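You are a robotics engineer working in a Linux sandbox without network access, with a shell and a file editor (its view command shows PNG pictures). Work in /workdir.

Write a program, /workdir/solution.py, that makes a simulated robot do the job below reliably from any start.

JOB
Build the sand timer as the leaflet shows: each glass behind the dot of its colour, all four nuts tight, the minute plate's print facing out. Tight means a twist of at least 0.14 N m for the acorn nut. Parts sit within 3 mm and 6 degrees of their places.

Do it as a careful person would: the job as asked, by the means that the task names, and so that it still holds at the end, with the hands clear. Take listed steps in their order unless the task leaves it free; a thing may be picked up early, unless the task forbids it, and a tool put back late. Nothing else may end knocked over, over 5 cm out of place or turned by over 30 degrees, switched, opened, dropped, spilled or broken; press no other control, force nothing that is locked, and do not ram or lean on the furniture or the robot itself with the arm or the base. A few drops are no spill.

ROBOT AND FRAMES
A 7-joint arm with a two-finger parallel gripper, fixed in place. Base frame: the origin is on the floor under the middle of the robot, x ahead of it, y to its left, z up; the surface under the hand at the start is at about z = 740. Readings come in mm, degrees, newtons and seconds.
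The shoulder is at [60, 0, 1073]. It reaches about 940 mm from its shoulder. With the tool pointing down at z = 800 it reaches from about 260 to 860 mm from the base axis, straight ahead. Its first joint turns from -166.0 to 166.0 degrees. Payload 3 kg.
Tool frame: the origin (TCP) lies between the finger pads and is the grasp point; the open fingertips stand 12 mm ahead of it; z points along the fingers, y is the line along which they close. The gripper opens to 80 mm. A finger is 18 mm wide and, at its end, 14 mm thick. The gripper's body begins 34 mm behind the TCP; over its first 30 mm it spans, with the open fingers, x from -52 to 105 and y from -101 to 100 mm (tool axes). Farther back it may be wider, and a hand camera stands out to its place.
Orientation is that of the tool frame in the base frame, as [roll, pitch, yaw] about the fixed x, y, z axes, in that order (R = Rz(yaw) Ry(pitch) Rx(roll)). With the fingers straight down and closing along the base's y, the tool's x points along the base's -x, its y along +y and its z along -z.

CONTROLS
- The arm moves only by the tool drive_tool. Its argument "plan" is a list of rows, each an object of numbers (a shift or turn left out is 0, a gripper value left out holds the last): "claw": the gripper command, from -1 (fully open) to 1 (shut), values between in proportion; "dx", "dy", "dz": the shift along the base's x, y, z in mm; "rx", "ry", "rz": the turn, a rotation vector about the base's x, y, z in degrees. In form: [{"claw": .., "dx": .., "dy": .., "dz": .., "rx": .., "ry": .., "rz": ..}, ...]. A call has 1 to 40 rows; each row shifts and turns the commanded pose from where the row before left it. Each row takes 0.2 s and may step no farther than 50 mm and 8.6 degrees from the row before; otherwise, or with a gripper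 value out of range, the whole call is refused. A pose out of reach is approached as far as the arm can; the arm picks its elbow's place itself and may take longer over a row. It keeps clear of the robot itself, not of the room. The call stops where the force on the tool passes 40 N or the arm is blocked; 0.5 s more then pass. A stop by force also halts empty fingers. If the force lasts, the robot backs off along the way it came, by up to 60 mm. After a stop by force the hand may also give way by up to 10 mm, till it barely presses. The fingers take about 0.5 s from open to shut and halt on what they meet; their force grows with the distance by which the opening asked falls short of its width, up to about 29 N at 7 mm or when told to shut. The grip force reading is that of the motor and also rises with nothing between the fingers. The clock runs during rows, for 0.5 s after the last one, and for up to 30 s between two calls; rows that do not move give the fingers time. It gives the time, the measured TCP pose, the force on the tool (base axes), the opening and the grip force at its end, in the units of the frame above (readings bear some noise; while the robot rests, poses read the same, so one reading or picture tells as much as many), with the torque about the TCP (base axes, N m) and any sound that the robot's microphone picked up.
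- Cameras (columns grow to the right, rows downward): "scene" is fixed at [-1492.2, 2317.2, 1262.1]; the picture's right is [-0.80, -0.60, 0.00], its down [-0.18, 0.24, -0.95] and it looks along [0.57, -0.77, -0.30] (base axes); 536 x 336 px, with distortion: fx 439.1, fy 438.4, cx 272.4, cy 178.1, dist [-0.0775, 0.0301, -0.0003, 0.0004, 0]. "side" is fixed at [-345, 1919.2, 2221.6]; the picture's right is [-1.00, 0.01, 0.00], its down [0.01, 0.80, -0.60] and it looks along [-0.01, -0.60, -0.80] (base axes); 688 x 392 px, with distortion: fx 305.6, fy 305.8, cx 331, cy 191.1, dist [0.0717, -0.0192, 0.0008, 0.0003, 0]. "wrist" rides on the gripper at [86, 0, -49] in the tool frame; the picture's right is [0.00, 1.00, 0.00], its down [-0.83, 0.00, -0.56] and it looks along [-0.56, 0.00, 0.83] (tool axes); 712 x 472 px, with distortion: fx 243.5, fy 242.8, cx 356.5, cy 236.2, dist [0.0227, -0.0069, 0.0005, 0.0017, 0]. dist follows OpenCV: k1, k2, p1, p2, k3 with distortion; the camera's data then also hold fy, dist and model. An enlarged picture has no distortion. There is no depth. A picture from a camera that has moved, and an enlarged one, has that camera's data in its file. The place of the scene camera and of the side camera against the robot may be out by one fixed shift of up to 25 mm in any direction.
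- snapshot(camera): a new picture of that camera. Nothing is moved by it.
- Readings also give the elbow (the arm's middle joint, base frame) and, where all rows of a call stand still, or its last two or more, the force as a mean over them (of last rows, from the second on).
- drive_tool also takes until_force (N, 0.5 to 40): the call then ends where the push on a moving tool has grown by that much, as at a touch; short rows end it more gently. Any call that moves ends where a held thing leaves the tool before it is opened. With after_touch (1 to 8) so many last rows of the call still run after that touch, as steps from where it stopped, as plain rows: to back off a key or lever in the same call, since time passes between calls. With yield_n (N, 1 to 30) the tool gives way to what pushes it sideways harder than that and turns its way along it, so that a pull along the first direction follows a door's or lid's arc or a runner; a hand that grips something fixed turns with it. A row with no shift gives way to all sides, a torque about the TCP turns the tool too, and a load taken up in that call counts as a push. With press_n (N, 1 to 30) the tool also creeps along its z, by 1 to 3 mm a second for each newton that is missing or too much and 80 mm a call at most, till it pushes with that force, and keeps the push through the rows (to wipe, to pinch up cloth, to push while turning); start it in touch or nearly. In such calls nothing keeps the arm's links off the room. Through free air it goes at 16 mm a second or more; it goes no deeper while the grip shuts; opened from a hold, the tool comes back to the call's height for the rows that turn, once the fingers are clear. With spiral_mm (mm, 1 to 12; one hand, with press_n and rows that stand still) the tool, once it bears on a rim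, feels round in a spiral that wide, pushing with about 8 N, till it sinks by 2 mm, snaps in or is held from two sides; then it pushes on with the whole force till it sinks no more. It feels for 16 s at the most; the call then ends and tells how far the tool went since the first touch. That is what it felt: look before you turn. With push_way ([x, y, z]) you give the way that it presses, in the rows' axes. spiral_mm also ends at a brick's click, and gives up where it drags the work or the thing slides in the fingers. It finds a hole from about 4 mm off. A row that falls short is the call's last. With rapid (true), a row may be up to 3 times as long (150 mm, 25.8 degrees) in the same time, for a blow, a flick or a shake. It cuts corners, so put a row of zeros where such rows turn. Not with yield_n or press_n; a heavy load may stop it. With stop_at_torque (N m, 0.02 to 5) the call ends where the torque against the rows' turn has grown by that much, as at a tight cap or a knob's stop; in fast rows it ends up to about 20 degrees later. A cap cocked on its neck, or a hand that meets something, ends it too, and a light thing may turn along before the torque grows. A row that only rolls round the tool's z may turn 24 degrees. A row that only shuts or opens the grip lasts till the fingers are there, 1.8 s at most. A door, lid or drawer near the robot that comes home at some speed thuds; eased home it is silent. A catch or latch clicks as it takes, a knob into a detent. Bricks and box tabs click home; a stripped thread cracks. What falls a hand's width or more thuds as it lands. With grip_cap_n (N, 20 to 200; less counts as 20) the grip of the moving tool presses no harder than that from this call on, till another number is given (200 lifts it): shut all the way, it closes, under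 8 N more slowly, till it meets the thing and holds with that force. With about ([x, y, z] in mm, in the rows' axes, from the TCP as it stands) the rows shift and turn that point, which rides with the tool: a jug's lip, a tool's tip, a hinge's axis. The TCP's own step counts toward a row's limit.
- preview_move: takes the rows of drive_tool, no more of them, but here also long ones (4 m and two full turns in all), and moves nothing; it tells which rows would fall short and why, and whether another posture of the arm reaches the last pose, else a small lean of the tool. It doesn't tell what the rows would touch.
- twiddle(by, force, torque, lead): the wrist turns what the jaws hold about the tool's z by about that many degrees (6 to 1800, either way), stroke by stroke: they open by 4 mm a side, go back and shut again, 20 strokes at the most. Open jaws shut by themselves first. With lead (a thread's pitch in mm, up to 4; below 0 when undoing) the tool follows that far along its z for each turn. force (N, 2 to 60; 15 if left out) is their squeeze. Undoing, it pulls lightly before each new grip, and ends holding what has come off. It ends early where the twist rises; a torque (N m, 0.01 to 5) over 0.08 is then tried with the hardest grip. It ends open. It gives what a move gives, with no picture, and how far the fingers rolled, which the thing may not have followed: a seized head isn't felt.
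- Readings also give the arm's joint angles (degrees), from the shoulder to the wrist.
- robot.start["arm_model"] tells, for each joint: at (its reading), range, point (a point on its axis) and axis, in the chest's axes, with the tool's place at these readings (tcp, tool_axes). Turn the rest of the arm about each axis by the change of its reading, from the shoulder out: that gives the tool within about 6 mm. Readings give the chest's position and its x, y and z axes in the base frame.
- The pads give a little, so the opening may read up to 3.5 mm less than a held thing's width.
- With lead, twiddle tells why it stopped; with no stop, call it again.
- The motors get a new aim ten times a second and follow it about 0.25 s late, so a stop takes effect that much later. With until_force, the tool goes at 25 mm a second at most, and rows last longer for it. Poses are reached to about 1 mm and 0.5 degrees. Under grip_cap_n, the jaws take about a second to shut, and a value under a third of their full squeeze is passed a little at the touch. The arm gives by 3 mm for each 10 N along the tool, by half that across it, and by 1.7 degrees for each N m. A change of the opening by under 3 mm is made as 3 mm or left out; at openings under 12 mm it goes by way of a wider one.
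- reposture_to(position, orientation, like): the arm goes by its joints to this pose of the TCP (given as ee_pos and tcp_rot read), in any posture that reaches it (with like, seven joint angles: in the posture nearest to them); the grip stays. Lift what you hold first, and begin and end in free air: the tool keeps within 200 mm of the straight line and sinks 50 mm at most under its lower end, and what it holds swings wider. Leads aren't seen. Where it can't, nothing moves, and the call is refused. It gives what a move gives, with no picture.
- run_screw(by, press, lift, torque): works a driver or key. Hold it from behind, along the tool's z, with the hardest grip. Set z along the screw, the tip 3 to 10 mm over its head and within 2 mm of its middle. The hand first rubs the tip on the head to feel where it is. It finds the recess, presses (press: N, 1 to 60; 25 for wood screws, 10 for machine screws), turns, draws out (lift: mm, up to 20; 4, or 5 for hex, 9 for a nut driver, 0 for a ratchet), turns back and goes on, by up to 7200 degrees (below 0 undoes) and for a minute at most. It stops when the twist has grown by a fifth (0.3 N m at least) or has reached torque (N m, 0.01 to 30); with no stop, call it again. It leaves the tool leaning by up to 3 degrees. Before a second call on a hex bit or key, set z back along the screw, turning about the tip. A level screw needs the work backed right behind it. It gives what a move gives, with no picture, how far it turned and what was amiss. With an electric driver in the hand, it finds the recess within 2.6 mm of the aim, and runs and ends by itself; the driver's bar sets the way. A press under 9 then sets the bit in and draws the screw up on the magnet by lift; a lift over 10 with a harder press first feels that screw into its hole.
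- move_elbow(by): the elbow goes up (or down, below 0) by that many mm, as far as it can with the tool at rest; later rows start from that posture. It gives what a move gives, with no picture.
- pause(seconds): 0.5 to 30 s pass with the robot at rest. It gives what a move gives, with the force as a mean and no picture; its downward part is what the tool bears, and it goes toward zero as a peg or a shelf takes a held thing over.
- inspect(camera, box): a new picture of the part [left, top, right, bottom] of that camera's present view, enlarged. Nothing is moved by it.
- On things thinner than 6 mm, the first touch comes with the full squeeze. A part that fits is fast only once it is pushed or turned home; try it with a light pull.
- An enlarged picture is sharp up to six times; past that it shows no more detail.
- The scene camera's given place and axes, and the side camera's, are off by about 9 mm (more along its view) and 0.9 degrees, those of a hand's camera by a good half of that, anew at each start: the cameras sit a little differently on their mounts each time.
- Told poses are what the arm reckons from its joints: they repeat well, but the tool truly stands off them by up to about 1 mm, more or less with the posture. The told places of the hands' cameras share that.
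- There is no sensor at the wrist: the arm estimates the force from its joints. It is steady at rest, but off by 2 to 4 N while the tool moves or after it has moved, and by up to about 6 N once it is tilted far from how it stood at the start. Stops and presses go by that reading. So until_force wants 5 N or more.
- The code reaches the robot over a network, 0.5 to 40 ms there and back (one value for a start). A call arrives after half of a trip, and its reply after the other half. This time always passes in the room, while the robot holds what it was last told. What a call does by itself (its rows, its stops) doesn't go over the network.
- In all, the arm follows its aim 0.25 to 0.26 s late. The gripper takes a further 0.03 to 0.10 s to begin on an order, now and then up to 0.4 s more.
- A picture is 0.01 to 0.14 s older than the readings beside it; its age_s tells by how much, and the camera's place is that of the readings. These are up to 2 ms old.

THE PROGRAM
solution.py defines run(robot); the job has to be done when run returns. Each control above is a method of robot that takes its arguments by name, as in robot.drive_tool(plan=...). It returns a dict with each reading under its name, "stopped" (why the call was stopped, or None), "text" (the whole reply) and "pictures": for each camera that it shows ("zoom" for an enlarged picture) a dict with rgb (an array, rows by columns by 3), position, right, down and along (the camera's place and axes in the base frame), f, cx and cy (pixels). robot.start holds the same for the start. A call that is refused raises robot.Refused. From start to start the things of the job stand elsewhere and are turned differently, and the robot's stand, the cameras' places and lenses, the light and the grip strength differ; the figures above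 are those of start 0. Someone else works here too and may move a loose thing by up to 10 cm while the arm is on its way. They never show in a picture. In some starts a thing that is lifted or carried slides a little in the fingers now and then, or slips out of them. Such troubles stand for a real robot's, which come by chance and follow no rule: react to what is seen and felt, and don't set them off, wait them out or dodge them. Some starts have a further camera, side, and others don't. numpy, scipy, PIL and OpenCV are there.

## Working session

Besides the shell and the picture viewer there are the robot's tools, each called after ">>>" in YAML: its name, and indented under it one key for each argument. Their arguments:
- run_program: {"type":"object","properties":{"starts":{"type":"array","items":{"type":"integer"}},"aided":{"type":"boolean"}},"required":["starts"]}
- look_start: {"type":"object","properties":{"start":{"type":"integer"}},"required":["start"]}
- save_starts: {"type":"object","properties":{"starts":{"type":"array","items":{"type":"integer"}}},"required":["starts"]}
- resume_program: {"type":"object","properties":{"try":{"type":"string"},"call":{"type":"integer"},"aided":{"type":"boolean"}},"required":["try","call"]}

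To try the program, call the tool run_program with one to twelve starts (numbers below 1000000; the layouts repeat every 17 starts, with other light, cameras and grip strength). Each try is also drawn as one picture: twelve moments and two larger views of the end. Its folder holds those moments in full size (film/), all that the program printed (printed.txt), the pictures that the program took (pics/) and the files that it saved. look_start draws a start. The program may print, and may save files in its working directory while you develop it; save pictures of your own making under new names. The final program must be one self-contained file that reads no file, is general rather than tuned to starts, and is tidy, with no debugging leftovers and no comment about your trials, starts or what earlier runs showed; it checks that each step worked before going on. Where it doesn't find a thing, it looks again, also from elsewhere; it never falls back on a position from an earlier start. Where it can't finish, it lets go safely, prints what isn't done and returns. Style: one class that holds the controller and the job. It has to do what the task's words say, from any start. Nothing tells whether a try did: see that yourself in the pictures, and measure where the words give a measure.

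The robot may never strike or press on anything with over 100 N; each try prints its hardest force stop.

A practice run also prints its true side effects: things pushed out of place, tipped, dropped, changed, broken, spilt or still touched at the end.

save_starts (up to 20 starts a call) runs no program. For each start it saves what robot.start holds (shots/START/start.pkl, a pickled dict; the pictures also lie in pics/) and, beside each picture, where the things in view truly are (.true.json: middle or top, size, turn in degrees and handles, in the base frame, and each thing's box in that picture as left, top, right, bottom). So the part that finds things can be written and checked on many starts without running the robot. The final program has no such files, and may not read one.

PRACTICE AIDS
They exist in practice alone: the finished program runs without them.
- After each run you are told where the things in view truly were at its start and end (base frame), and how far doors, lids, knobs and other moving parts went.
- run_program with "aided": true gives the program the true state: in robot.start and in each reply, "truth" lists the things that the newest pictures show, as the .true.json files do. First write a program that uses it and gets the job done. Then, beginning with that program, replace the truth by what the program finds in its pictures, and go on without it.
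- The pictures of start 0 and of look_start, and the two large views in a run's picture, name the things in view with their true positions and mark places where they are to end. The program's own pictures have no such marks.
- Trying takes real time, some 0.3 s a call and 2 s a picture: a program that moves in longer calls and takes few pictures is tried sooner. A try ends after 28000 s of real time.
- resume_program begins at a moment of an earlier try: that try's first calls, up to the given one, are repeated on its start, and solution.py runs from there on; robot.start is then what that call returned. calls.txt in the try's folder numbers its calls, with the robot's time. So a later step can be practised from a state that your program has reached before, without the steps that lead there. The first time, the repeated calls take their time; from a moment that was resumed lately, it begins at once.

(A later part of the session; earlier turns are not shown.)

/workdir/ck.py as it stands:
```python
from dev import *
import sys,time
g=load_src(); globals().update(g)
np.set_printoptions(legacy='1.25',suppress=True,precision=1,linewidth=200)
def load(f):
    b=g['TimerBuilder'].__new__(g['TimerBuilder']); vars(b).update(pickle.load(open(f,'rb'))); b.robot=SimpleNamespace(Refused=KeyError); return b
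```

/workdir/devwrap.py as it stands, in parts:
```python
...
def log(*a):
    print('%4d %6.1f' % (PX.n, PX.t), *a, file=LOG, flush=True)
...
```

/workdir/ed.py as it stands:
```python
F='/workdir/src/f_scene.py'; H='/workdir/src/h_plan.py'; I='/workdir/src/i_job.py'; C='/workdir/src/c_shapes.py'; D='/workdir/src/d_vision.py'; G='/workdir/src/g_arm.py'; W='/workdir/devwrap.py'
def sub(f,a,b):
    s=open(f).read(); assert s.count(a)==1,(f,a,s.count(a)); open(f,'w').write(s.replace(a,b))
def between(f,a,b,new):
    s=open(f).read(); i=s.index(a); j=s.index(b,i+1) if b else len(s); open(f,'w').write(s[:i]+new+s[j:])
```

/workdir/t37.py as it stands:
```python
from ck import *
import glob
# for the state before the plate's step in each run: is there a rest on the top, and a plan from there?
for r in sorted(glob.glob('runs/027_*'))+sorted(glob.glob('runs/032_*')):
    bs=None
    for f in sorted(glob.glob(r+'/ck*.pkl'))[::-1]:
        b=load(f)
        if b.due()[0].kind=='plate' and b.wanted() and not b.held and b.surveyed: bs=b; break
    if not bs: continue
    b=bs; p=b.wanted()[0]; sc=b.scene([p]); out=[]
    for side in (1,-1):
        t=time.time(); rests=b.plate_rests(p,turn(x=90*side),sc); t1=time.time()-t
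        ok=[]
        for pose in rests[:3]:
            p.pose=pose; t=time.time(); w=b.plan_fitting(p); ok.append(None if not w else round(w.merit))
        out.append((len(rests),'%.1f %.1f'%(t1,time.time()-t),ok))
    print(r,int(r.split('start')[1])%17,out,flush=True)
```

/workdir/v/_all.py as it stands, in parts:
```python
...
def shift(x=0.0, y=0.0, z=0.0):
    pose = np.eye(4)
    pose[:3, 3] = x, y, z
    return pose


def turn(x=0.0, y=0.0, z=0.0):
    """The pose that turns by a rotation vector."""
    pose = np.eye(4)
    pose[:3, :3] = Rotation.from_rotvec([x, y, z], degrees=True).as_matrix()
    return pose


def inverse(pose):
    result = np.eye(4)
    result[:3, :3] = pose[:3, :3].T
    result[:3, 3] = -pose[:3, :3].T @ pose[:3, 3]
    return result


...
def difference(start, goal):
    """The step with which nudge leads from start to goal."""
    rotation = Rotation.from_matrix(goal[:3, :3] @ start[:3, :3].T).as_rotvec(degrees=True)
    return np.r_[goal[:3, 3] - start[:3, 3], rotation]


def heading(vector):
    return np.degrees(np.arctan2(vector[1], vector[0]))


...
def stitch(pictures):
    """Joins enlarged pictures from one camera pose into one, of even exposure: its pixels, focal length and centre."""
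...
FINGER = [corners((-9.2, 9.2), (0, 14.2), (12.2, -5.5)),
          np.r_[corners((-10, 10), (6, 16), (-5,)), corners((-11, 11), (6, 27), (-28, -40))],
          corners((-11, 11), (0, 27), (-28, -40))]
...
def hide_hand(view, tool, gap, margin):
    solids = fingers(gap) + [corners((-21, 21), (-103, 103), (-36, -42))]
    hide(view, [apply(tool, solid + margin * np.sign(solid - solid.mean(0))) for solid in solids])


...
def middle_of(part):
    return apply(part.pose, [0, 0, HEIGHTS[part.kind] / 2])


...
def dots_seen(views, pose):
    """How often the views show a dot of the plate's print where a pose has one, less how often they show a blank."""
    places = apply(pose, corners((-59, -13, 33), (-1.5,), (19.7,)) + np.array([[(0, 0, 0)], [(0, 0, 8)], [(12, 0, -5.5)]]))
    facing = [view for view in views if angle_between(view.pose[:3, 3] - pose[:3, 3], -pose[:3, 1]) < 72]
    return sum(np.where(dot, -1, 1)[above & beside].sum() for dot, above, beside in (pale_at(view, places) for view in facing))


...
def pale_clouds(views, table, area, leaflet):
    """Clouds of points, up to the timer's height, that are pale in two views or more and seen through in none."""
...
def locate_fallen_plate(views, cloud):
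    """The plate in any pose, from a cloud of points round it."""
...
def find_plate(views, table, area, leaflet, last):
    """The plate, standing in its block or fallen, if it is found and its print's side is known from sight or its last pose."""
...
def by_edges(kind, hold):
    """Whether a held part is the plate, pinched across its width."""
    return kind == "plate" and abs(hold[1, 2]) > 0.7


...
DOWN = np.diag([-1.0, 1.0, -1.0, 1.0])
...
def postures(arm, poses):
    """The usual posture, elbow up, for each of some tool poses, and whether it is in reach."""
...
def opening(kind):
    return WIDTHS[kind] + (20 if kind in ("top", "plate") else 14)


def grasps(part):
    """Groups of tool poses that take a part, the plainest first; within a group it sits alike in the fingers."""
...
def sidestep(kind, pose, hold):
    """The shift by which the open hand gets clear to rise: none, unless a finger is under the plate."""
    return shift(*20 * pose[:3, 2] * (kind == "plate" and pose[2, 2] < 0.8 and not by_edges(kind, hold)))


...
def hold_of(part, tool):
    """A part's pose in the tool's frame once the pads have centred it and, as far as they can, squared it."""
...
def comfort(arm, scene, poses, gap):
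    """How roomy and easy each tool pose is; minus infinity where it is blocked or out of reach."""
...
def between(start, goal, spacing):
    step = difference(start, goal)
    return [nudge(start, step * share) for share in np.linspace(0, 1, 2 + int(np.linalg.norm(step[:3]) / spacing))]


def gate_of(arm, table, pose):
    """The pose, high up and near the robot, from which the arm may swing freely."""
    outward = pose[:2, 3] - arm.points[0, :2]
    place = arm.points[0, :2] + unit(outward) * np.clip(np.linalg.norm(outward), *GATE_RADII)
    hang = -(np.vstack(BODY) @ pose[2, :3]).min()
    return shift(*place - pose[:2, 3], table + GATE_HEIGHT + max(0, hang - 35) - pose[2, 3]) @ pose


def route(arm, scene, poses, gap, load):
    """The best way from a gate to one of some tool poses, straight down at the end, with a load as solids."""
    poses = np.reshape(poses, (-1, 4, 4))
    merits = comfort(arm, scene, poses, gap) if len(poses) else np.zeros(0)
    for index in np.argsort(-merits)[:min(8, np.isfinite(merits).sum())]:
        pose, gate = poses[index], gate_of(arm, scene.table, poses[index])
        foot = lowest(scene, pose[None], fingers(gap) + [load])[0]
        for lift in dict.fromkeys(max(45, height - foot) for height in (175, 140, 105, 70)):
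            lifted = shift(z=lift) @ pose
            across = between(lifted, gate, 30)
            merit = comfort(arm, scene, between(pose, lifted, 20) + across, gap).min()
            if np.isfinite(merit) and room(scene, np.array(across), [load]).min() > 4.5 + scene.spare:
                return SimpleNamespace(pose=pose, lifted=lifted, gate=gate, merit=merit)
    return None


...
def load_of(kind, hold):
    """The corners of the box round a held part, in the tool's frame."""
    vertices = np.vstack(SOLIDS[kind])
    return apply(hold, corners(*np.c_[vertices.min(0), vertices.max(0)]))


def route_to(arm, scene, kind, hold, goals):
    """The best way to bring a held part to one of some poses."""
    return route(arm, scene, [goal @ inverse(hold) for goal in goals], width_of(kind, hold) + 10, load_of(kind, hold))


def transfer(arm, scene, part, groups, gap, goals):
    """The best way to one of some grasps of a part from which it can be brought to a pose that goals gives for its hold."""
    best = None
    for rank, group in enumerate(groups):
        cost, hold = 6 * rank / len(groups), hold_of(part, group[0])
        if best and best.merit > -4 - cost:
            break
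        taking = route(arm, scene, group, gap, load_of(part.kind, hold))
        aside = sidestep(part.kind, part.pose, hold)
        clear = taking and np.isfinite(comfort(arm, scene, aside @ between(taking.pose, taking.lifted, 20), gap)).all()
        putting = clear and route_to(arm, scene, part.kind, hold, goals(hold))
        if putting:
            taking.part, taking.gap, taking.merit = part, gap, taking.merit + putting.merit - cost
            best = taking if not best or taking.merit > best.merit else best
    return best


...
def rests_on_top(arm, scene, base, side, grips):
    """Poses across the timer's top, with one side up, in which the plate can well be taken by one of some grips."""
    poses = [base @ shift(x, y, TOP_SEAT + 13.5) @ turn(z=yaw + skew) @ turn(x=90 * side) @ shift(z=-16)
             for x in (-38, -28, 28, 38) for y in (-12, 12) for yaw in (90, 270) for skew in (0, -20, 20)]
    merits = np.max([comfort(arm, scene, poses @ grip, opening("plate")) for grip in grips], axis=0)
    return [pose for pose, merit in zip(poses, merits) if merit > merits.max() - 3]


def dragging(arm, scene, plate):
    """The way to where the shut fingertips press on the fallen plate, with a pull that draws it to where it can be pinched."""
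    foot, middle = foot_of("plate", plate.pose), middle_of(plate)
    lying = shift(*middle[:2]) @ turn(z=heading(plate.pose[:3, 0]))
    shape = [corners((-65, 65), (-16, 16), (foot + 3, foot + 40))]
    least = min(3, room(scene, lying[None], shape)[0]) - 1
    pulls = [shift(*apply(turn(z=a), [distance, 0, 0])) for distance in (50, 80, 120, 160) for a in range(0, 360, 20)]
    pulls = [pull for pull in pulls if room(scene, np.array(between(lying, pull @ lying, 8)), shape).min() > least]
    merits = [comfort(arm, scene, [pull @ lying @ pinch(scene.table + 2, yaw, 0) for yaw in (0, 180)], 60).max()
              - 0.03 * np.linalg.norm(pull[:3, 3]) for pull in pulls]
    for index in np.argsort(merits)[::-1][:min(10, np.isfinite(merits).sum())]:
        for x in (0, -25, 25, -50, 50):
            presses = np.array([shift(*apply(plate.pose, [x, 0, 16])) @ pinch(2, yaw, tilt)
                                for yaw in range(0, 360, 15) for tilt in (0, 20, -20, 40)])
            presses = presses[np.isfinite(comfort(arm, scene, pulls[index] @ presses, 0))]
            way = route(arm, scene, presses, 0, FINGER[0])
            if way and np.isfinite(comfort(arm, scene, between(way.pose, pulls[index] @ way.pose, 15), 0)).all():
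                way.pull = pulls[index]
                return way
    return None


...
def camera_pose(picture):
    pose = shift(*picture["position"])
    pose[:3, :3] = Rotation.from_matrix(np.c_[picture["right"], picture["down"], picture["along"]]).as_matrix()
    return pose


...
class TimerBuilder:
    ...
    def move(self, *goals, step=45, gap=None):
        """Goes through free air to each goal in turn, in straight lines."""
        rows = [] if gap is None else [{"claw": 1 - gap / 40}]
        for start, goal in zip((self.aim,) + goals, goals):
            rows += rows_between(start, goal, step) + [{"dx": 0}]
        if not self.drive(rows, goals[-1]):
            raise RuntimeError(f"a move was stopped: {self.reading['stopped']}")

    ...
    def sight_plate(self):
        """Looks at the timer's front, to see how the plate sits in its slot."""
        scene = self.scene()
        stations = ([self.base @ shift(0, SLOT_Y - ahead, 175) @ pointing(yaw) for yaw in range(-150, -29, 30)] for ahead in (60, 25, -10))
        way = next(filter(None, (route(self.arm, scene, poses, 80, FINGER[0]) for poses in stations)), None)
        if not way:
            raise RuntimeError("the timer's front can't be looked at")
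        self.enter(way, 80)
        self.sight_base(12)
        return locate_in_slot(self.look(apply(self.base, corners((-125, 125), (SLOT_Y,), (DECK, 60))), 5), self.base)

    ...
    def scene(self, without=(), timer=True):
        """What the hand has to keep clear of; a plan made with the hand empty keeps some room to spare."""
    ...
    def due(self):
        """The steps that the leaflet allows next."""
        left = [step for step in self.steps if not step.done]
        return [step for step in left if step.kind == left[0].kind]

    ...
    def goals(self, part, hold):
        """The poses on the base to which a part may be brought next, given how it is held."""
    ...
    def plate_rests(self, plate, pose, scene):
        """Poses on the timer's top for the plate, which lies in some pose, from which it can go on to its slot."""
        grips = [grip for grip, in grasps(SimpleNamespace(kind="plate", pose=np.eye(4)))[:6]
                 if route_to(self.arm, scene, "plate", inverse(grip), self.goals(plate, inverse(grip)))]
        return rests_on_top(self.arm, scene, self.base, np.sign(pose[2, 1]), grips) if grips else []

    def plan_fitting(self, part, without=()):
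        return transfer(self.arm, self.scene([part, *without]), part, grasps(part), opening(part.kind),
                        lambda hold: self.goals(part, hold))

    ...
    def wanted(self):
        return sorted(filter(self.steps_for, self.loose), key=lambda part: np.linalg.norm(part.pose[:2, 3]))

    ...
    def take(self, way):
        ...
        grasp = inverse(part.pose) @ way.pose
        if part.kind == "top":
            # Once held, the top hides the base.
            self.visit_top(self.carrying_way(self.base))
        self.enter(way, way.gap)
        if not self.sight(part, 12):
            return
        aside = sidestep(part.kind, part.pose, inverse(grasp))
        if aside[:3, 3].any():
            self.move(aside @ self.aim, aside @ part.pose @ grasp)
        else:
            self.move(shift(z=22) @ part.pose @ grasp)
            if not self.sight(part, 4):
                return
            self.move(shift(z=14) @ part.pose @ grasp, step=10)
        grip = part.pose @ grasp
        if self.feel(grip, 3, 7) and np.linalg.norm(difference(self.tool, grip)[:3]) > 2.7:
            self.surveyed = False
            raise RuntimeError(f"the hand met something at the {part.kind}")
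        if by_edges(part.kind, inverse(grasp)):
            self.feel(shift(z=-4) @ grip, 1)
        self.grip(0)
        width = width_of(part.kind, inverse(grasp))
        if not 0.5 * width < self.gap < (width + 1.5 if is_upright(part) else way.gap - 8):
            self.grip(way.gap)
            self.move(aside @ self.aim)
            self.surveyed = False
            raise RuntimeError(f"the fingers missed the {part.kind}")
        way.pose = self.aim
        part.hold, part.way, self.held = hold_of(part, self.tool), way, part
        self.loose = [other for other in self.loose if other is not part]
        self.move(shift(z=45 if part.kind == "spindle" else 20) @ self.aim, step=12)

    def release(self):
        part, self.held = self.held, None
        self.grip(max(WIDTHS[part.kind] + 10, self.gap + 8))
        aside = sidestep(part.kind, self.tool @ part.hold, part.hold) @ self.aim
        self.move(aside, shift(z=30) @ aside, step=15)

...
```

```bash
cd /workdir; cat > t38.py <<'E'
from ck import *
import glob
for r in ['runs/032_start194','runs/027_start179','runs/027_start183']:
    for f in sorted(glob.glob(r+'/ck*.pkl'))[::-1]:
        b=load(f)
        if b.due()[0].kind=='plate' and b.wanted() and not b.held and b.surveyed: break
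    p=b.wanted()[0]; sc=b.scene([p]); print(r,b.base[:3,3],heading(b.base[:3,0]))
    grips=[g for g, in grasps(SimpleNamespace(kind='plate',pose=np.eye(4)))[:6]]
    for side in (1,-1):
        rests=b.plate_rests(p,turn(x=90*side),sc)
        for pose in rests[:5]:
            m=comfort(b.arm,sc,pose@grips,23); g=pose@grips[m.argmax()]
            gate=gate_of(b.arm,b.table,g); lifted=shift(z=70)@g
            p.pose=pose; w=b.plan_fitting(p)
            aside=shift(*20*pose[:3,2])
            print(side,(inverse(b.base)@pose@shift(z=16))[:2,3],m,'z',heading(g[:3,2]).round(),postures(b.arm,[g,gate])[0].round(0).tolist(), 'up',comfort(b.arm,sc,between(g,lifted,20),23).min().round(),'aside',comfort(b.arm,sc,aside@between(g,lifted,20),23).min().round(),'across',comfort(b.arm,sc,between(lifted,gate,30),23).min().round(), w and round(w.merit))
print(b.arm.limits)
E
python t38.py
```

```text
runs/032_start194 [607.5 134.8 740.2] 93.83204176826202
1 [-38.  12.] [-2.1 -9.8 -3.5 -inf -1.5 -7.2] z 59.0 [[-20.0, 27.0, 5.0, 142.0, 105.0, 85.0, 100.0], [-12.0, -13.0, -1.0, 150.0, 103.0, 78.0, 131.0]] up -2.0 aside -2.0 across -inf None
1 [-38.  12.] [-1.4 -inf -1.4 -inf -1.4 -inf] z 39.0 [[-10.0, 22.0, 4.0, 153.0, 135.0, 85.0, 93.0], [3.0, -23.0, -3.0, 158.0, 131.0, 56.0, 121.0]] up -1.0 aside -1.0 across -inf None
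1 [-28.  12.] [-1.9 -8.9 -3.2 -inf -1.4 -6.2] z 59.0 [[-19.0, 26.0, 5.0, 143.0, 106.0, 85.0, 100.0], [-10.0, -14.0, -1.0, 151.0, 105.0, 76.0, 131.0]] up -2.0 aside -2.0 across -inf None
1 [-28.  12.] [-1.4 -inf -1.4 -inf -1.4 -inf] z 39.0 [[-8.0, 22.0, 4.0, 153.0, 136.0, 85.0, 92.0], [5.0, -23.0, -3.0, 158.0, 133.0, 55.0, 120.0]] up -1.0 aside -1.0 across -inf None
1 [ 28. -12.] [-6.  -2.9 -8.5 -5.6 -inf -1.4] z -31.0 [[47.0, 29.0, -8.0, 138.0, -107.0, 82.0, -102.0], [36.0, -8.0, 1.0, 145.0, -106.0, 75.0, -131.0]] up -1.0 aside -1.0 across -1.0 -17
-1 [ 28. -12.] [-2.9 -6.  -5.6 -8.5 -1.4 -inf] z -31.0 [[47.0, 29.0, -8.0, 138.0, -107.0, 82.0, -102.0], [36.0, -8.0, 1.0, 145.0, -106.0, 75.0, -131.0]] up -1.0 aside -1.0 across -1.0 -14
-1 [28. 12.] [-1.  -inf -2.4 -inf -0.6 -inf] z -51.0 [[49.0, 34.0, -4.0, 127.0, -83.0, 90.0, -110.0], [46.0, 2.0, -0.0, 134.0, -85.0, 95.0, -134.0]] up -1.0 aside -1.0 across -1.0 -12
-1 [28. 12.] [-0.6 -inf -0.6 -inf -0.6 -inf] z -31.0 [[47.0, 27.0, -6.0, 141.0, -106.0, 84.0, -101.0], [38.0, -12.0, 1.0, 149.0, -105.0, 76.0, -131.0]] up -1.0 aside -1.0 across -1.0 -12
-1 [ 38. -12.] [-3.5 -7.  -5.8 -6.  -1.2 -inf] z -31.0 [[48.0, 29.0, -8.0, 137.0, -106.0, 82.0, -103.0], [38.0, -8.0, 0.0, 144.0, -105.0, 76.0, -131.0]] up -1.0 aside -9.0 across -1.0 -15
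-1 [38. 12.] [-1.3 -inf -2.6 -inf -0.7 -inf] z -51.0 [[50.0, 35.0, -4.0, 125.0, -82.0, 91.0, -110.0], [47.0, 3.0, -1.0, 133.0, -84.0, 95.0, -135.0]] up -1.0 aside -1.0 across -1.0 -12
runs/027_start179 [665.1 -14.  739.9] -94.69224190676181
1 [-38. -12.] [-inf -inf -inf -inf -3.1 -inf] z 30.0 [[-22.0, 26.0, 11.0, 145.0, 137.0, 79.0, 93.0], [-4.0, -14.0, -2.0, 149.0, 134.0, 55.0, 120.0]] up -3.0 aside -2.0 across -inf None
1 [-38. -12.] [-inf -3.5 -inf -5.7 -inf -1.2] z -40.0 [[41.0, 30.0, -19.0, 138.0, -113.0, 76.0, -99.0], [18.0, -9.0, 1.0, 145.0, -114.0, 69.0, -129.0]] up -1.0 aside -1.0 across -1.0 -11
1 [-28. -12.] [-inf -inf -inf -inf -3.4 -inf] z 30.0 [[-24.0, 26.0, 12.0, 144.0, 135.0, 79.0, 94.0], [-5.0, -14.0, -2.0, 149.0, 133.0, 56.0, 121.0]] up -3.0 aside -2.0 across -inf None
1 [-28. -12.] [-inf -2.9 -inf -5.6 -inf -1.4] z -40.0 [[41.0, 30.0, -20.0, 139.0, -114.0, 76.0, -98.0], [17.0, -9.0, 1.0, 146.0, -115.0, 68.0, -129.0]] up -1.0 aside -1.0 across -1.0 -11
1 [ 28. -12.] [-3.7 -inf -6.4 -inf -2.3 -inf] z 30.0 [[-37.0, 27.0, 16.0, 143.0, 126.0, 78.0, 95.0], [-15.0, -13.0, -2.0, 149.0, 124.0, 61.0, 125.0]] up -2.0 aside -2.0 across -inf None
-1 [-38. -12.] [-3.5 -inf -5.7 -inf -1.2 -inf] z -40.0 [[41.0, 30.0, -19.0, 138.0, -113.0, 76.0, -99.0], [18.0, -9.0, 1.0, 145.0, -114.0, 69.0, -129.0]] up -1.0 aside -1.0 across -1.0 None
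-1 [-28. -12.] [-2.9 -inf -5.6 -inf -1.4 -inf] z -40.0 [[41.0, 30.0, -20.0, 139.0, -114.0, 76.0, -98.0], [17.0, -9.0, 1.0, 146.0, -115.0, 68.0, -129.0]] up -1.0 aside -1.0 across -1.0 None
-1 [ 28. -12.] [-inf -inf -inf -inf -2.5 -inf] z -40.0 [[31.0, 28.0, -17.0, 142.0, -123.0, 77.0, -95.0], [8.0, -12.0, 1.0, 148.0, -122.0, 63.0, -126.0]] up -3.0 aside -1.0 across -1.0 -12
-1 [ 38. -12.] [-inf -inf -inf -inf -2.2 -inf] z -40.0 [[29.0, 27.0, -16.0, 142.0, -125.0, 77.0, -95.0], [6.0, -13.0, 1.0, 149.0, -123.0, 62.0, -125.0]] up -2.0 aside -1.0 across -1.0 -11
runs/027_start183 [631.3  -2.6 740.2] 56.40938421607032
1 [-38. -12.] [-inf -2.9 -inf -5.2 -inf -4.3] z 101.0 [[-29.0, 65.0, 5.0, 67.0, 60.0, 115.0, -47.0], [-30.0, 31.0, 2.0, 92.0, 65.0, 122.0, -39.0]] up -3.0 aside -2.0 across -0.0 -13
1 [-38.  12.] [-2.  -9.9 -3.4 -inf -1.4 -5.7] z 21.0 [[-19.0, 21.0, 2.0, 155.0, 142.0, 87.0, 92.0], [-8.0, -25.0, -2.0, 159.0, 139.0, 52.0, 117.0]] up -1.0 aside -1.0 across -inf None
1 [-28. -12.] [-inf -2.3 -inf -5.  -inf -4.6] z 101.0 [[-28.0, 66.0, 5.0, 66.0, 61.0, 114.0, -47.0], [-29.0, 30.0, 2.0, 93.0, 66.0, 121.0, -39.0]] up -2.0 aside -2.0 across -0.0 -13
1 [-28.  12.] [-1.7 -9.  -3.1 -inf -1.4 -5.2] z 21.0 [[-17.0, 21.0, 3.0, 155.0, 144.0, 86.0, 92.0], [-7.0, -24.0, -2.0, 158.0, 141.0, 51.0, 116.0]] up -1.0 aside -1.0 across -inf None
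1 [ 28. -12.] [-inf -3.  -inf -5.7 -inf -1.6] z -69.0 [[32.0, 38.0, -5.0, 118.0, -83.0, 90.0, -114.0], [29.0, 8.0, -1.0, 125.0, -85.0, 95.0, -136.0]] up -2.0 aside -1.0 across -1.0 None
-1 [-38. -12.] [-2.9 -inf -5.2 -inf -4.3 -inf] z 101.0 [[-29.0, 65.0, 5.0, 67.0, 60.0, 115.0, -47.0], [-30.0, 31.0, 2.0, 92.0, 65.0, 122.0, -39.0]] up -3.0 aside -2.0 across -0.0 None
-1 [-38.  12.] [-inf -inf -inf -inf -2.3 -inf] z -69.0 [[30.0, 32.0, -4.0, 131.0, -84.0, 90.0, -107.0], [27.0, -2.0, -0.0, 139.0, -86.0, 93.0, -134.0]] up -2.0 aside -1.0 across -1.0 -12
-1 [-28. -12.] [-2.3 -inf -5.  -inf -4.6 -inf] z 101.0 [[-28.0, 66.0, 5.0, 66.0, 61.0, 114.0, -47.0], [-29.0, 30.0, 2.0, 93.0, 66.0, 121.0, -39.0]] up -2.0 aside -2.0 across -0.0 None
-1 [-28.  12.] [-inf -inf -inf -inf -2.6 -inf] z -69.0 [[31.0, 33.0, -4.0, 130.0, -84.0, 90.0, -108.0], [27.0, -1.0, -0.0, 137.0, -86.0, 94.0, -134.0]] up -3.0 aside -1.0 across -1.0 -13
-1 [ 28. -12.] [-3.  -inf -5.7 -inf -1.6 -inf] z -69.0 [[32.0, 38.0, -5.0, 118.0, -83.0, 90.0, -114.0], [29.0, 8.0, -1.0, 125.0, -85.0, 95.0, -136.0]] up -2.0 aside -1.0 across -1.0 -12
[[-164.  -99. -164.    6. -164.  -33. -209.]
 [ 164.   99.  164.  174.  164.  179.  119.]]
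```

```bash
cd /workdir; cat > p3.py <<'E'
from ed import *
sub(H,'''def route(arm, scene, poses, gap, load):
    """The best way from a gate to one of some tool poses, straight down at the end, with a load as solids."""''','''def route(arm, scene, poses, gap, load, aside=(0, 0, 0)):
    """The best way from a gate to one of some tool poses, straight down at the end, with a load and room to step aside."""''')
sub(H,'''            across = between(lifted, gate, 30)
            merit = comfort(arm, scene, between(pose, lifted, 20) + across, gap).min()
''','''            up, across = between(pose, lifted, 20), between(lifted, gate, 30)
            merit = comfort(arm, scene, [*up, *shift(*aside) @ up, *across], gap).min()
''')
sub(H,'''    return shift(*20 * pose[:3, 2] * (kind == "plate" and pose[2, 2] < 0.8 and not by_edges(kind, hold)))''','''    return 20 * pose[:3, 2] * (kind == "plate" and pose[2, 2] < 0.8 and not by_edges(kind, hold))''')
between(H,'''        taking = route(arm, scene, group''','''        if putting:''','''        taking = route(arm, scene, group, gap, load_of(part.kind, hold), sidestep(part.kind, part.pose, hold))
        putting = taking and route_to(arm, scene, part.kind, hold, goals(hold))
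''')
between(H,'''    merits = np.max([comfort(arm, scene, poses @ grip''','''def dragging''','''    ways = [route(arm, scene, pose @ grips, opening("plate"), FINGER[0], sidestep("plate", pose, DOWN)) for pose in poses]
    merits = np.array([way.merit if way else -np.inf for way in ways])
    return [pose for pose, merit in zip(poses, merits) if merit > merits.max() - 2]


''')
sub(I,'''        if aside[:3, 3].any():
            self.move(aside @ self.aim, aside @ part.pose @ grasp)''','''        if aside.any():
            self.move(shift(*aside) @ self.aim, shift(*aside) @ part.pose @ grasp)''')
sub(I,'''            self.move(aside @ self.aim)
''','''            self.move(shift(*aside) @ self.aim)
''')
sub(I,'''        aside = sidestep(part.kind, self.tool @ part.hold, part.hold) @ self.aim''','''        aside = shift(*sidestep(part.kind, self.tool @ part.hold, part.hold)) @ self.aim''')
E
python p3.py && python t37.py
```

```text
runs/027_start171 1 [(4, '2.9 0.8', [-11, -12, None]), (4, '1.5 1.8', [None, None, -12])]
runs/027_start173 3 [(5, '3.1 2.2', [-12, -11, -12]), (7, '3.4 3.8', [-11, -11, -12])]
runs/027_start176 6 [(5, '2.9 2.8', [None, -12, -18]), (3, '1.8 3.9', [-14, -11, -11])]
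runs/027_start177 7 [(5, '2.6 4.0', [-18, -11, -11]), (7, '2.5 4.1', [-12, -12, -11])]
runs/027_start179 9 [(4, '3.1 0.8', [-11, -11, None]), (4, '1.4 2.0', [None, None, -12])]
runs/027_start180 10 [(4, '2.5 0.8', [-11, -11, None]), (4, '1.3 1.9', [None, None, -11])]
runs/027_start181 11 [(9, '1.6 2.3', [-11, -12, -11]), (7, '2.3 2.8', [-11, -11, -13])]
runs/027_start182 12 [(5, '2.0 3.3', [-11, -12, -11]), (2, '1.9 3.4', [-13, -13])]
runs/027_start183 13 [(6, '2.0 4.2', [-13, -13, -11]), (9, '2.3 1.0', [None, -12, None])]
runs/027_start184 14 [(5, '2.0 4.0', [-13, -11, -11]), (11, '2.4 1.4', [None, -12, None])]
runs/027_start185 15 [(5, '2.4 1.7', [-11, -12, -11]), (4, '1.6 1.8', [None, None, -12])]
runs/032_start187 0 [(4, '1.7 3.3', [-12, -12, -13]), (4, '1.7 4.7', [-11, -11, -12])]
runs/032_start188 1 [(4, '3.0 0.8', [-11, -12, None]), (4, '1.9 2.2', [None, None, -12])]
runs/032_start190 3 [(5, '3.3 3.2', [-12, -12, None]), (0, '1.8 1.8', [])]
runs/032_start191 4 [(7, '3.0 3.2', [None, -11, -11]), (1, '1.8 1.0', [-13])]
runs/032_start192 5 [(5, '1.6 2.3', [-11, -12, -18]), (2, '0.9 2.6', [-11, -11])]
runs/032_start193 6 [(5, '1.5 3.7', [-18, -11, -11]), (5, '1.8 3.4', [-14, -12, -12])]
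runs/032_start194 7 [(4, '2.3 4.0', [-11, -11, -12]), (4, '2.3 4.2', [-12, -12, -12])]
runs/032_start196 9 [(4, '3.5 0.8', [-11, -11, None]), (4, '1.6 2.0', [None, None, -12])]
runs/032_start197 10 [(4, '2.8 0.9', [-11, -11, None]), (4, '1.5 2.0', [None, None, -11])]
runs/032_start203 16 [(9, '3.7 3.2', [-10, None, -17]), (7, '2.6 4.6', [-11, -11, -12])]
```

```bash
cd /workdir; cat > t38.py <<'E'
from ck import *
import glob
for r in ['runs/027_start179','runs/032_start190']:
    for f in sorted(glob.glob(r+'/ck*.pkl'))[::-1]:
        b=load(f)
        if b.due()[0].kind=='plate' and b.wanted() and not b.held and b.surveyed: break
    p=b.wanted()[0]; sc=b.scene([p]); print(r,b.base[:3,3],heading(b.base[:3,0]))
    grips=[g for g, in grasps(SimpleNamespace(kind='plate',pose=np.eye(4)))[:6]]
    print([bool(route_to(b.arm,sc,'plate',inverse(g),b.goals(p,inverse(g)))) for g in grips])
    for side in (1,-1):
        rests=b.plate_rests(p,turn(x=90*side),sc)
        for pose in rests[:4]:
            p.pose=pose; o=[]
            for g in grips:
                h=hold_of(p,pose@g)
                o.append((np.abs(h-inverse(g)).max().round(2),bool(route(b.arm,sc,[pose@g],23,FINGER[0],20*pose[:3,2])),bool(route(b.arm,sc,[pose@g],23,load_of('plate',h),20*pose[:3,2])),bool(route_to(b.arm,sc,'plate',h,b.goals(p,h)))))
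            print(side,[(a,*map(int,c)) for a,*c in o])
E
python t38.py
```

```text
runs/027_start179 [665.1 -14.  739.9] -94.69224190676181
[True, True, False, False, True, True]
1 [(0.0, 0, 0, 0), (0.0, 1, 1, 1), (0.0, 0, 0, 0), (0.0, 1, 1, 0), (0.0, 0, 0, 0), (0.0, 1, 1, 1)]
1 [(0.0, 0, 0, 0), (0.0, 1, 1, 1), (0.0, 0, 0, 0), (0.0, 1, 1, 0), (0.0, 0, 0, 0), (0.0, 1, 1, 1)]
1 [(0.0, 0, 0, 1), (0.0, 0, 0, 0), (0.0, 0, 0, 0), (0.0, 0, 0, 0), (0.0, 0, 0, 1), (0.0, 1, 1, 0)]
1 [(0.0, 0, 0, 1), (0.0, 0, 0, 0), (0.0, 0, 0, 0), (0.0, 0, 0, 0), (0.0, 0, 0, 1), (0.0, 1, 1, 0)]
-1 [(0.0, 1, 1, 0), (0.0, 0, 0, 1), (0.0, 1, 1, 0), (0.0, 0, 0, 0), (0.0, 1, 1, 0), (0.0, 0, 0, 1)]
-1 [(0.0, 1, 1, 0), (0.0, 0, 0, 1), (0.0, 1, 1, 0), (0.0, 0, 0, 0), (0.0, 1, 1, 0), (0.0, 0, 0, 1)]
-1 [(0.0, 0, 0, 1), (0.0, 0, 0, 0), (0.0, 0, 0, 0), (0.0, 0, 0, 0), (0.0, 1, 1, 1), (0.0, 0, 0, 0)]
-1 [(0.0, 0, 0, 1), (0.0, 0, 0, 0), (0.0, 0, 0, 0), (0.0, 0, 0, 0), (0.0, 1, 1, 1), (0.0, 0, 0, 0)]
runs/032_start190 [510.6  44.6 739.8] -19.420161248686842
[False, True, False, False, False, True]
1 [(0.0, 0, 0, 0), (0.0, 0, 0, 1), (0.0, 0, 0, 0), (0.0, 0, 0, 0), (0.0, 0, 0, 0), (0.0, 1, 1, 1)]
1 [(0.0, 0, 0, 0), (0.0, 0, 0, 1), (0.0, 0, 0, 0), (0.0, 0, 0, 0), (0.0, 0, 0, 0), (0.0, 1, 1, 1)]
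1 [(0.0, 0, 0, 0), (0.0, 0, 0, 0), (0.0, 0, 0, 0), (0.0, 0, 0, 0), (0.0, 0, 0, 0), (0.0, 1, 1, 0)]
1 [(0.0, 0, 0, 0), (0.0, 0, 0, 0), (0.0, 0, 0, 0), (0.0, 0, 0, 0), (0.0, 0, 0, 0), (0.0, 1, 1, 0)]
```

```bash
cd /workdir; cat > p4.py <<'E'
from ed import *
sub(I,'''        scene = self.scene()
        homes, starts''','''        scene = self.scene(self.wanted())
        homes, starts''')
sub(H,'for skew in (0, -20, 20)]','for skew in (0, -15, 15, -30, 30)]')
E
python p4.py; python t37.py
```

```text
runs/027_start171 1 [(6, '4.6 7.9', [-12, -11, -12]), (6, '4.9 3.8', [-11, -10, -11])]
runs/027_start173 3 [(9, '4.5 4.2', [-10, -10, -10]), (10, '5.3 4.4', [-11, -11, -11])]
runs/027_start176 6 [(7, '5.6 3.1', [-14, -12, -13]), (7, '5.0 2.5', [-13, -11, -12])]
runs/027_start177 7 [(9, '3.8 4.2', [-12, -12, -11]), (10, '4.0 3.9', [-11, -11, -12])]
runs/027_start179 9 [(6, '4.5 7.3', [-12, -11, -12]), (6, '5.2 3.6', [-11, -10, -10])]
runs/027_start180 10 [(5, '4.3 3.5', [-12, -11, -11]), (5, '4.2 3.7', [-11, -10, -10])]
runs/027_start181 11 [(13, '2.7 3.2', [-12, -10, -11]), (10, '3.5 3.6', [-13, -11, -11])]
runs/027_start182 12 [(6, '4.0 3.6', [-12, -12, -12]), (6, '3.7 3.4', [-11, -12, -13])]
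runs/027_start183 13 [(9, '3.0 3.8', [-12, -13, -11]), (12, '2.9 2.4', [-12, -11, -12])]
runs/027_start184 14 [(13, '2.7 2.8', [-11, -12, -11]), (16, '3.1 2.6', [-11, -12, -11])]
runs/027_start185 15 [(8, '3.4 3.5', [-12, -11, -12]), (8, '3.5 3.4', [-11, -10, -11])]
runs/032_start187 0 [(12, '2.4 2.9', [-13, -12, -13]), (12, '2.3 4.0', [-12, -13, -12])]
runs/032_start188 1 [(7, '4.0 4.3', [-12, -11, -12]), (7, '4.1 3.6', [-11, -10, -11])]
runs/032_start190 3 [(10, '3.4 3.2', [-10, -10, -10]), (10, '4.7 3.7', [-11, -11, -11])]
runs/032_start191 4 [(8, '4.3 3.4', [-12, -11, -11]), (8, '4.2 3.5', [-11, -10, -11])]
runs/032_start192 5 [(10, '2.5 4.0', [-10, -10, -12]), (10, '2.6 2.6', [-10, -13, -10])]
runs/032_start193 6 [(8, '2.8 5.0', [-12, -11, -11]), (8, '2.8 3.2', [-13, -12, -12])]
runs/032_start194 7 [(9, '3.2 4.2', [-12, -12, -11]), (9, '3.2 4.2', [-13, -13, -12])]
runs/032_start196 9 [(8, '5.0 7.3', [-11, -12, -11]), (8, '4.5 2.0', [-11, -10, -12])]
Still running in the background as job /tmp/bash_jobs.1000/1de8d8113cfd (pid 23791).
```

```bash
cd /workdir; cat > rs.py <<'E'
from ck import *
import glob,json,os,re
def pic(run,n):
    p=json.load(open(f'{run}/pics/{n:03d}_zoom.json')); p['rgb']=cv2.imread(f'{run}/pics/{n:03d}_zoom.png')[...,::-1]; return p
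def stocks(run):
    """call numbers at which a stock was taken, with the first calls of its tiled views"""
    calls=[l.split()[-1] for l in open(run+'/calls.txt') if l[0].isdigit()]
    s=''.join('i' if c=='inspect' else '.' for c in calls)
    tiles=[m.start()+1 for m in re.finditer('iiii',s)]
    out=[]; last=0
    for l in open(run+'/log.txt'):
        if ' STOCK ' in l:
            n=int(l.split()[0]); out.append((n,[t for t in tiles if start<t<=n])) 
        elif ' grip 0 ' in l: start=int(l.split()[0])
    return out
def state(run,n):
    cks=sorted(glob.glob(run+'/ck*.pkl')); after=[c for c in cks if int(c[-8:-4])>=n]; before=[c for c in cks if int(c[-8:-4])<n]
    return load(before[-1]),load(after[0] if after else before[-1])
def views_of(run,firsts,b):
    out=[]
    for n in firsts:
        ps=[pic(run,n+i) for i in range(4)]; rgb,f,c=stitch(ps); T=camera_pose(ps[0])
        v=SimpleNamespace(rgb=np.nan_to_num(rgb).round().astype(np.uint8),hidden=np.isnan(rgb[...,0]),focal=f,centre=c,pose=T@b.correction,table=b.tint)
        hide_hand(v,T@inverse(b.mount),0,1); out.append(v)
    return out
E
cat > t39.py <<'E'
from rs import *
from multiprocessing import Pool
def job(a):
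    run,n,firsts=a
    b0,b=state(run,n)
    if b.steps[-1].placed: return ''
    vs=views_of(run,firsts,b); t=time.time()
    p=find_plate(vs,b.table,b.area,b.leaflet,None); t=time.time()-t
    old=[q for q in load(sorted(glob.glob(run+'/ck*.pkl'))[1]).loose if q.kind=='plate'][0]
    s='%s %d nv %d %.1fs '%(run[5:],n,len(vs),t)
    if p: s+='%.2f %s dots %d %d'%(p.score,difference(old.pose,p.pose),dots_seen(vs,p.pose),dots_seen(vs,p.pose@turn(z=180)))
    else: s+='NONE'
    q=find_plate(vs,b.table,b.area,b.leaflet,old.pose)
    s+=' | last %s'%(q and '%.2f %s'%(q.score,difference(old.pose,q.pose)[[0,1,5]]))
    t=time.time(); cl=pale_clouds(vs,b.table,b.area,b.leaflet); t=time.time()-t
    fs=[locate_fallen_plate(vs,c) for c in cl]
    s+=' | %.1fs '%t+' '.join('%d:%.2f@%.0f'%(len(c),f.score,np.linalg.norm(middle_of(f)-middle_of(old))) for c,f in zip(cl,fs))
    return s
if __name__=='__main__':
    cv2.setNumThreads(1)
    jobs=[(r,n,f) for r in sorted(glob.glob('runs/032_*')) for n,f in stocks(r) if n<800]
    for s in Pool(4).imap(job,jobs):
        if s: print(s,flush=True)
E
nproc; sleep 45; OMP_NUM_THREADS=1 timeout 530 python t39.py
```

```text
2multiprocessing.pool.RemoteTraceback: 
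"""
Traceback (most recent call last):
  File "/workdir/t39.py", line 7, in job
    vs=views_of(run,firsts,b); t=time.time()
  File "/workdir/rs.py", line 22, in views_of
    ps=[pic(run,n+i) for i in range(4)]; rgb,f,c=stitch(ps); T=camera_pose(ps[0])
        ~~~^^^^^^^^^
  File "/workdir/rs.py", line 4, in pic
    p=json.load(open(f'{run}/pics/{n:03d}_zoom.json')); p['rgb']=cv2.imread(f'{run}/pics/{n:03d}_zoom.png')[...,::-1]; return p
                ~~~~^^^^^^^^^^^^^^^^^^^^^^^^^^^^^^^^^
FileNotFoundError: [Errno 2] No such file or directory: 'runs/032_start187/pics/011_zoom.json'
"""

The above exception was the direct cause of the following exception:

Traceback (most recent call last):
  File "/workdir/t39.py", line 22, in <module>
    for s in Pool(4).imap(job,jobs):
             ~~~~~~~~~~~~^^^^^^^^^^
FileNotFoundError: [Errno 2] No such file or directory: 'runs/032_start187/pics/011_zoom.json'
```

```bash
cd /workdir; tail -3 /tmp/bash_jobs.1000/1de8d8113cfd/stdout; ls runs/032_start187/pics | grep json | head -20 | tr '\n' ' '; head -24 runs/032_start187/calls.txt | tr '\n' ';'; grep -c inspect runs/032_start187/calls.txt; ls runs/032_start187/pics/*zoom.json | wc -l; python -c "
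import json
for n in (2,5,6,7,8): 
  import glob; print(n,[json.load(open(f))['position'] for f in glob.glob('runs/032_start187/pics/%03d_zoom.json'%n)])"
```

```text
runs/032_start196 9 [(8, '5.0 7.3', [-11, -12, -11]), (8, '4.5 2.0', [-11, -10, -12])]
runs/032_start197 10 [(5, '4.5 3.9', [-12, -11, -11]), (5, '4.5 4.0', [-11, -10, -10])]
runs/032_start203 16 [(10, '5.9 8.6', [-11, -10, -10]), (10, '4.2 2.8', [-12, -11, -11])]
000_scene.json 000_side.json 000_wrist.json 002_zoom.json 005_zoom.json 006_zoom.json 007_zoom.json 008_zoom.json 012_zoom.json 013_zoom.json 014_zoom.json 015_zoom.json 018_zoom.json 019_zoom.json 020_zoom.json 021_zoom.json 025_zoom.json 026_zoom.json 027_zoom.json 028_zoom.json 1 1.2 s drive_tool;2 1.2 s inspect;3 3.2 s reposture_to;4 4.1 s drive_tool;5 4.2 s inspect;6 4.2 s inspect;7 4.2 s inspect;8 4.3 s inspect;9 5.2 s reposture_to;10 6.2 s drive_tool;11 6.2 s inspect;12 6.2 s inspect;13 6.3 s inspect;14 6.3 s inspect;15 8.1 s reposture_to;16 9.1 s drive_tool;17 9.1 s inspect;18 9.1 s inspect;19 9.2 s inspect;20 9.2 s inspect;21 11.1 s reposture_to;22 12.0 s drive_tool;23 12.1 s inspect;24 12.1 s inspect;311
311
2 [[366.1, -176.5, 1037.9]]
5 [[330.6, -50.2, 1099.0]]
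6 [[330.6, -50.2, 1099.0]]
7 [[330.6, -50.2, 1099.0]]
8 [[330.6, -50.2, 1099.0]]
```

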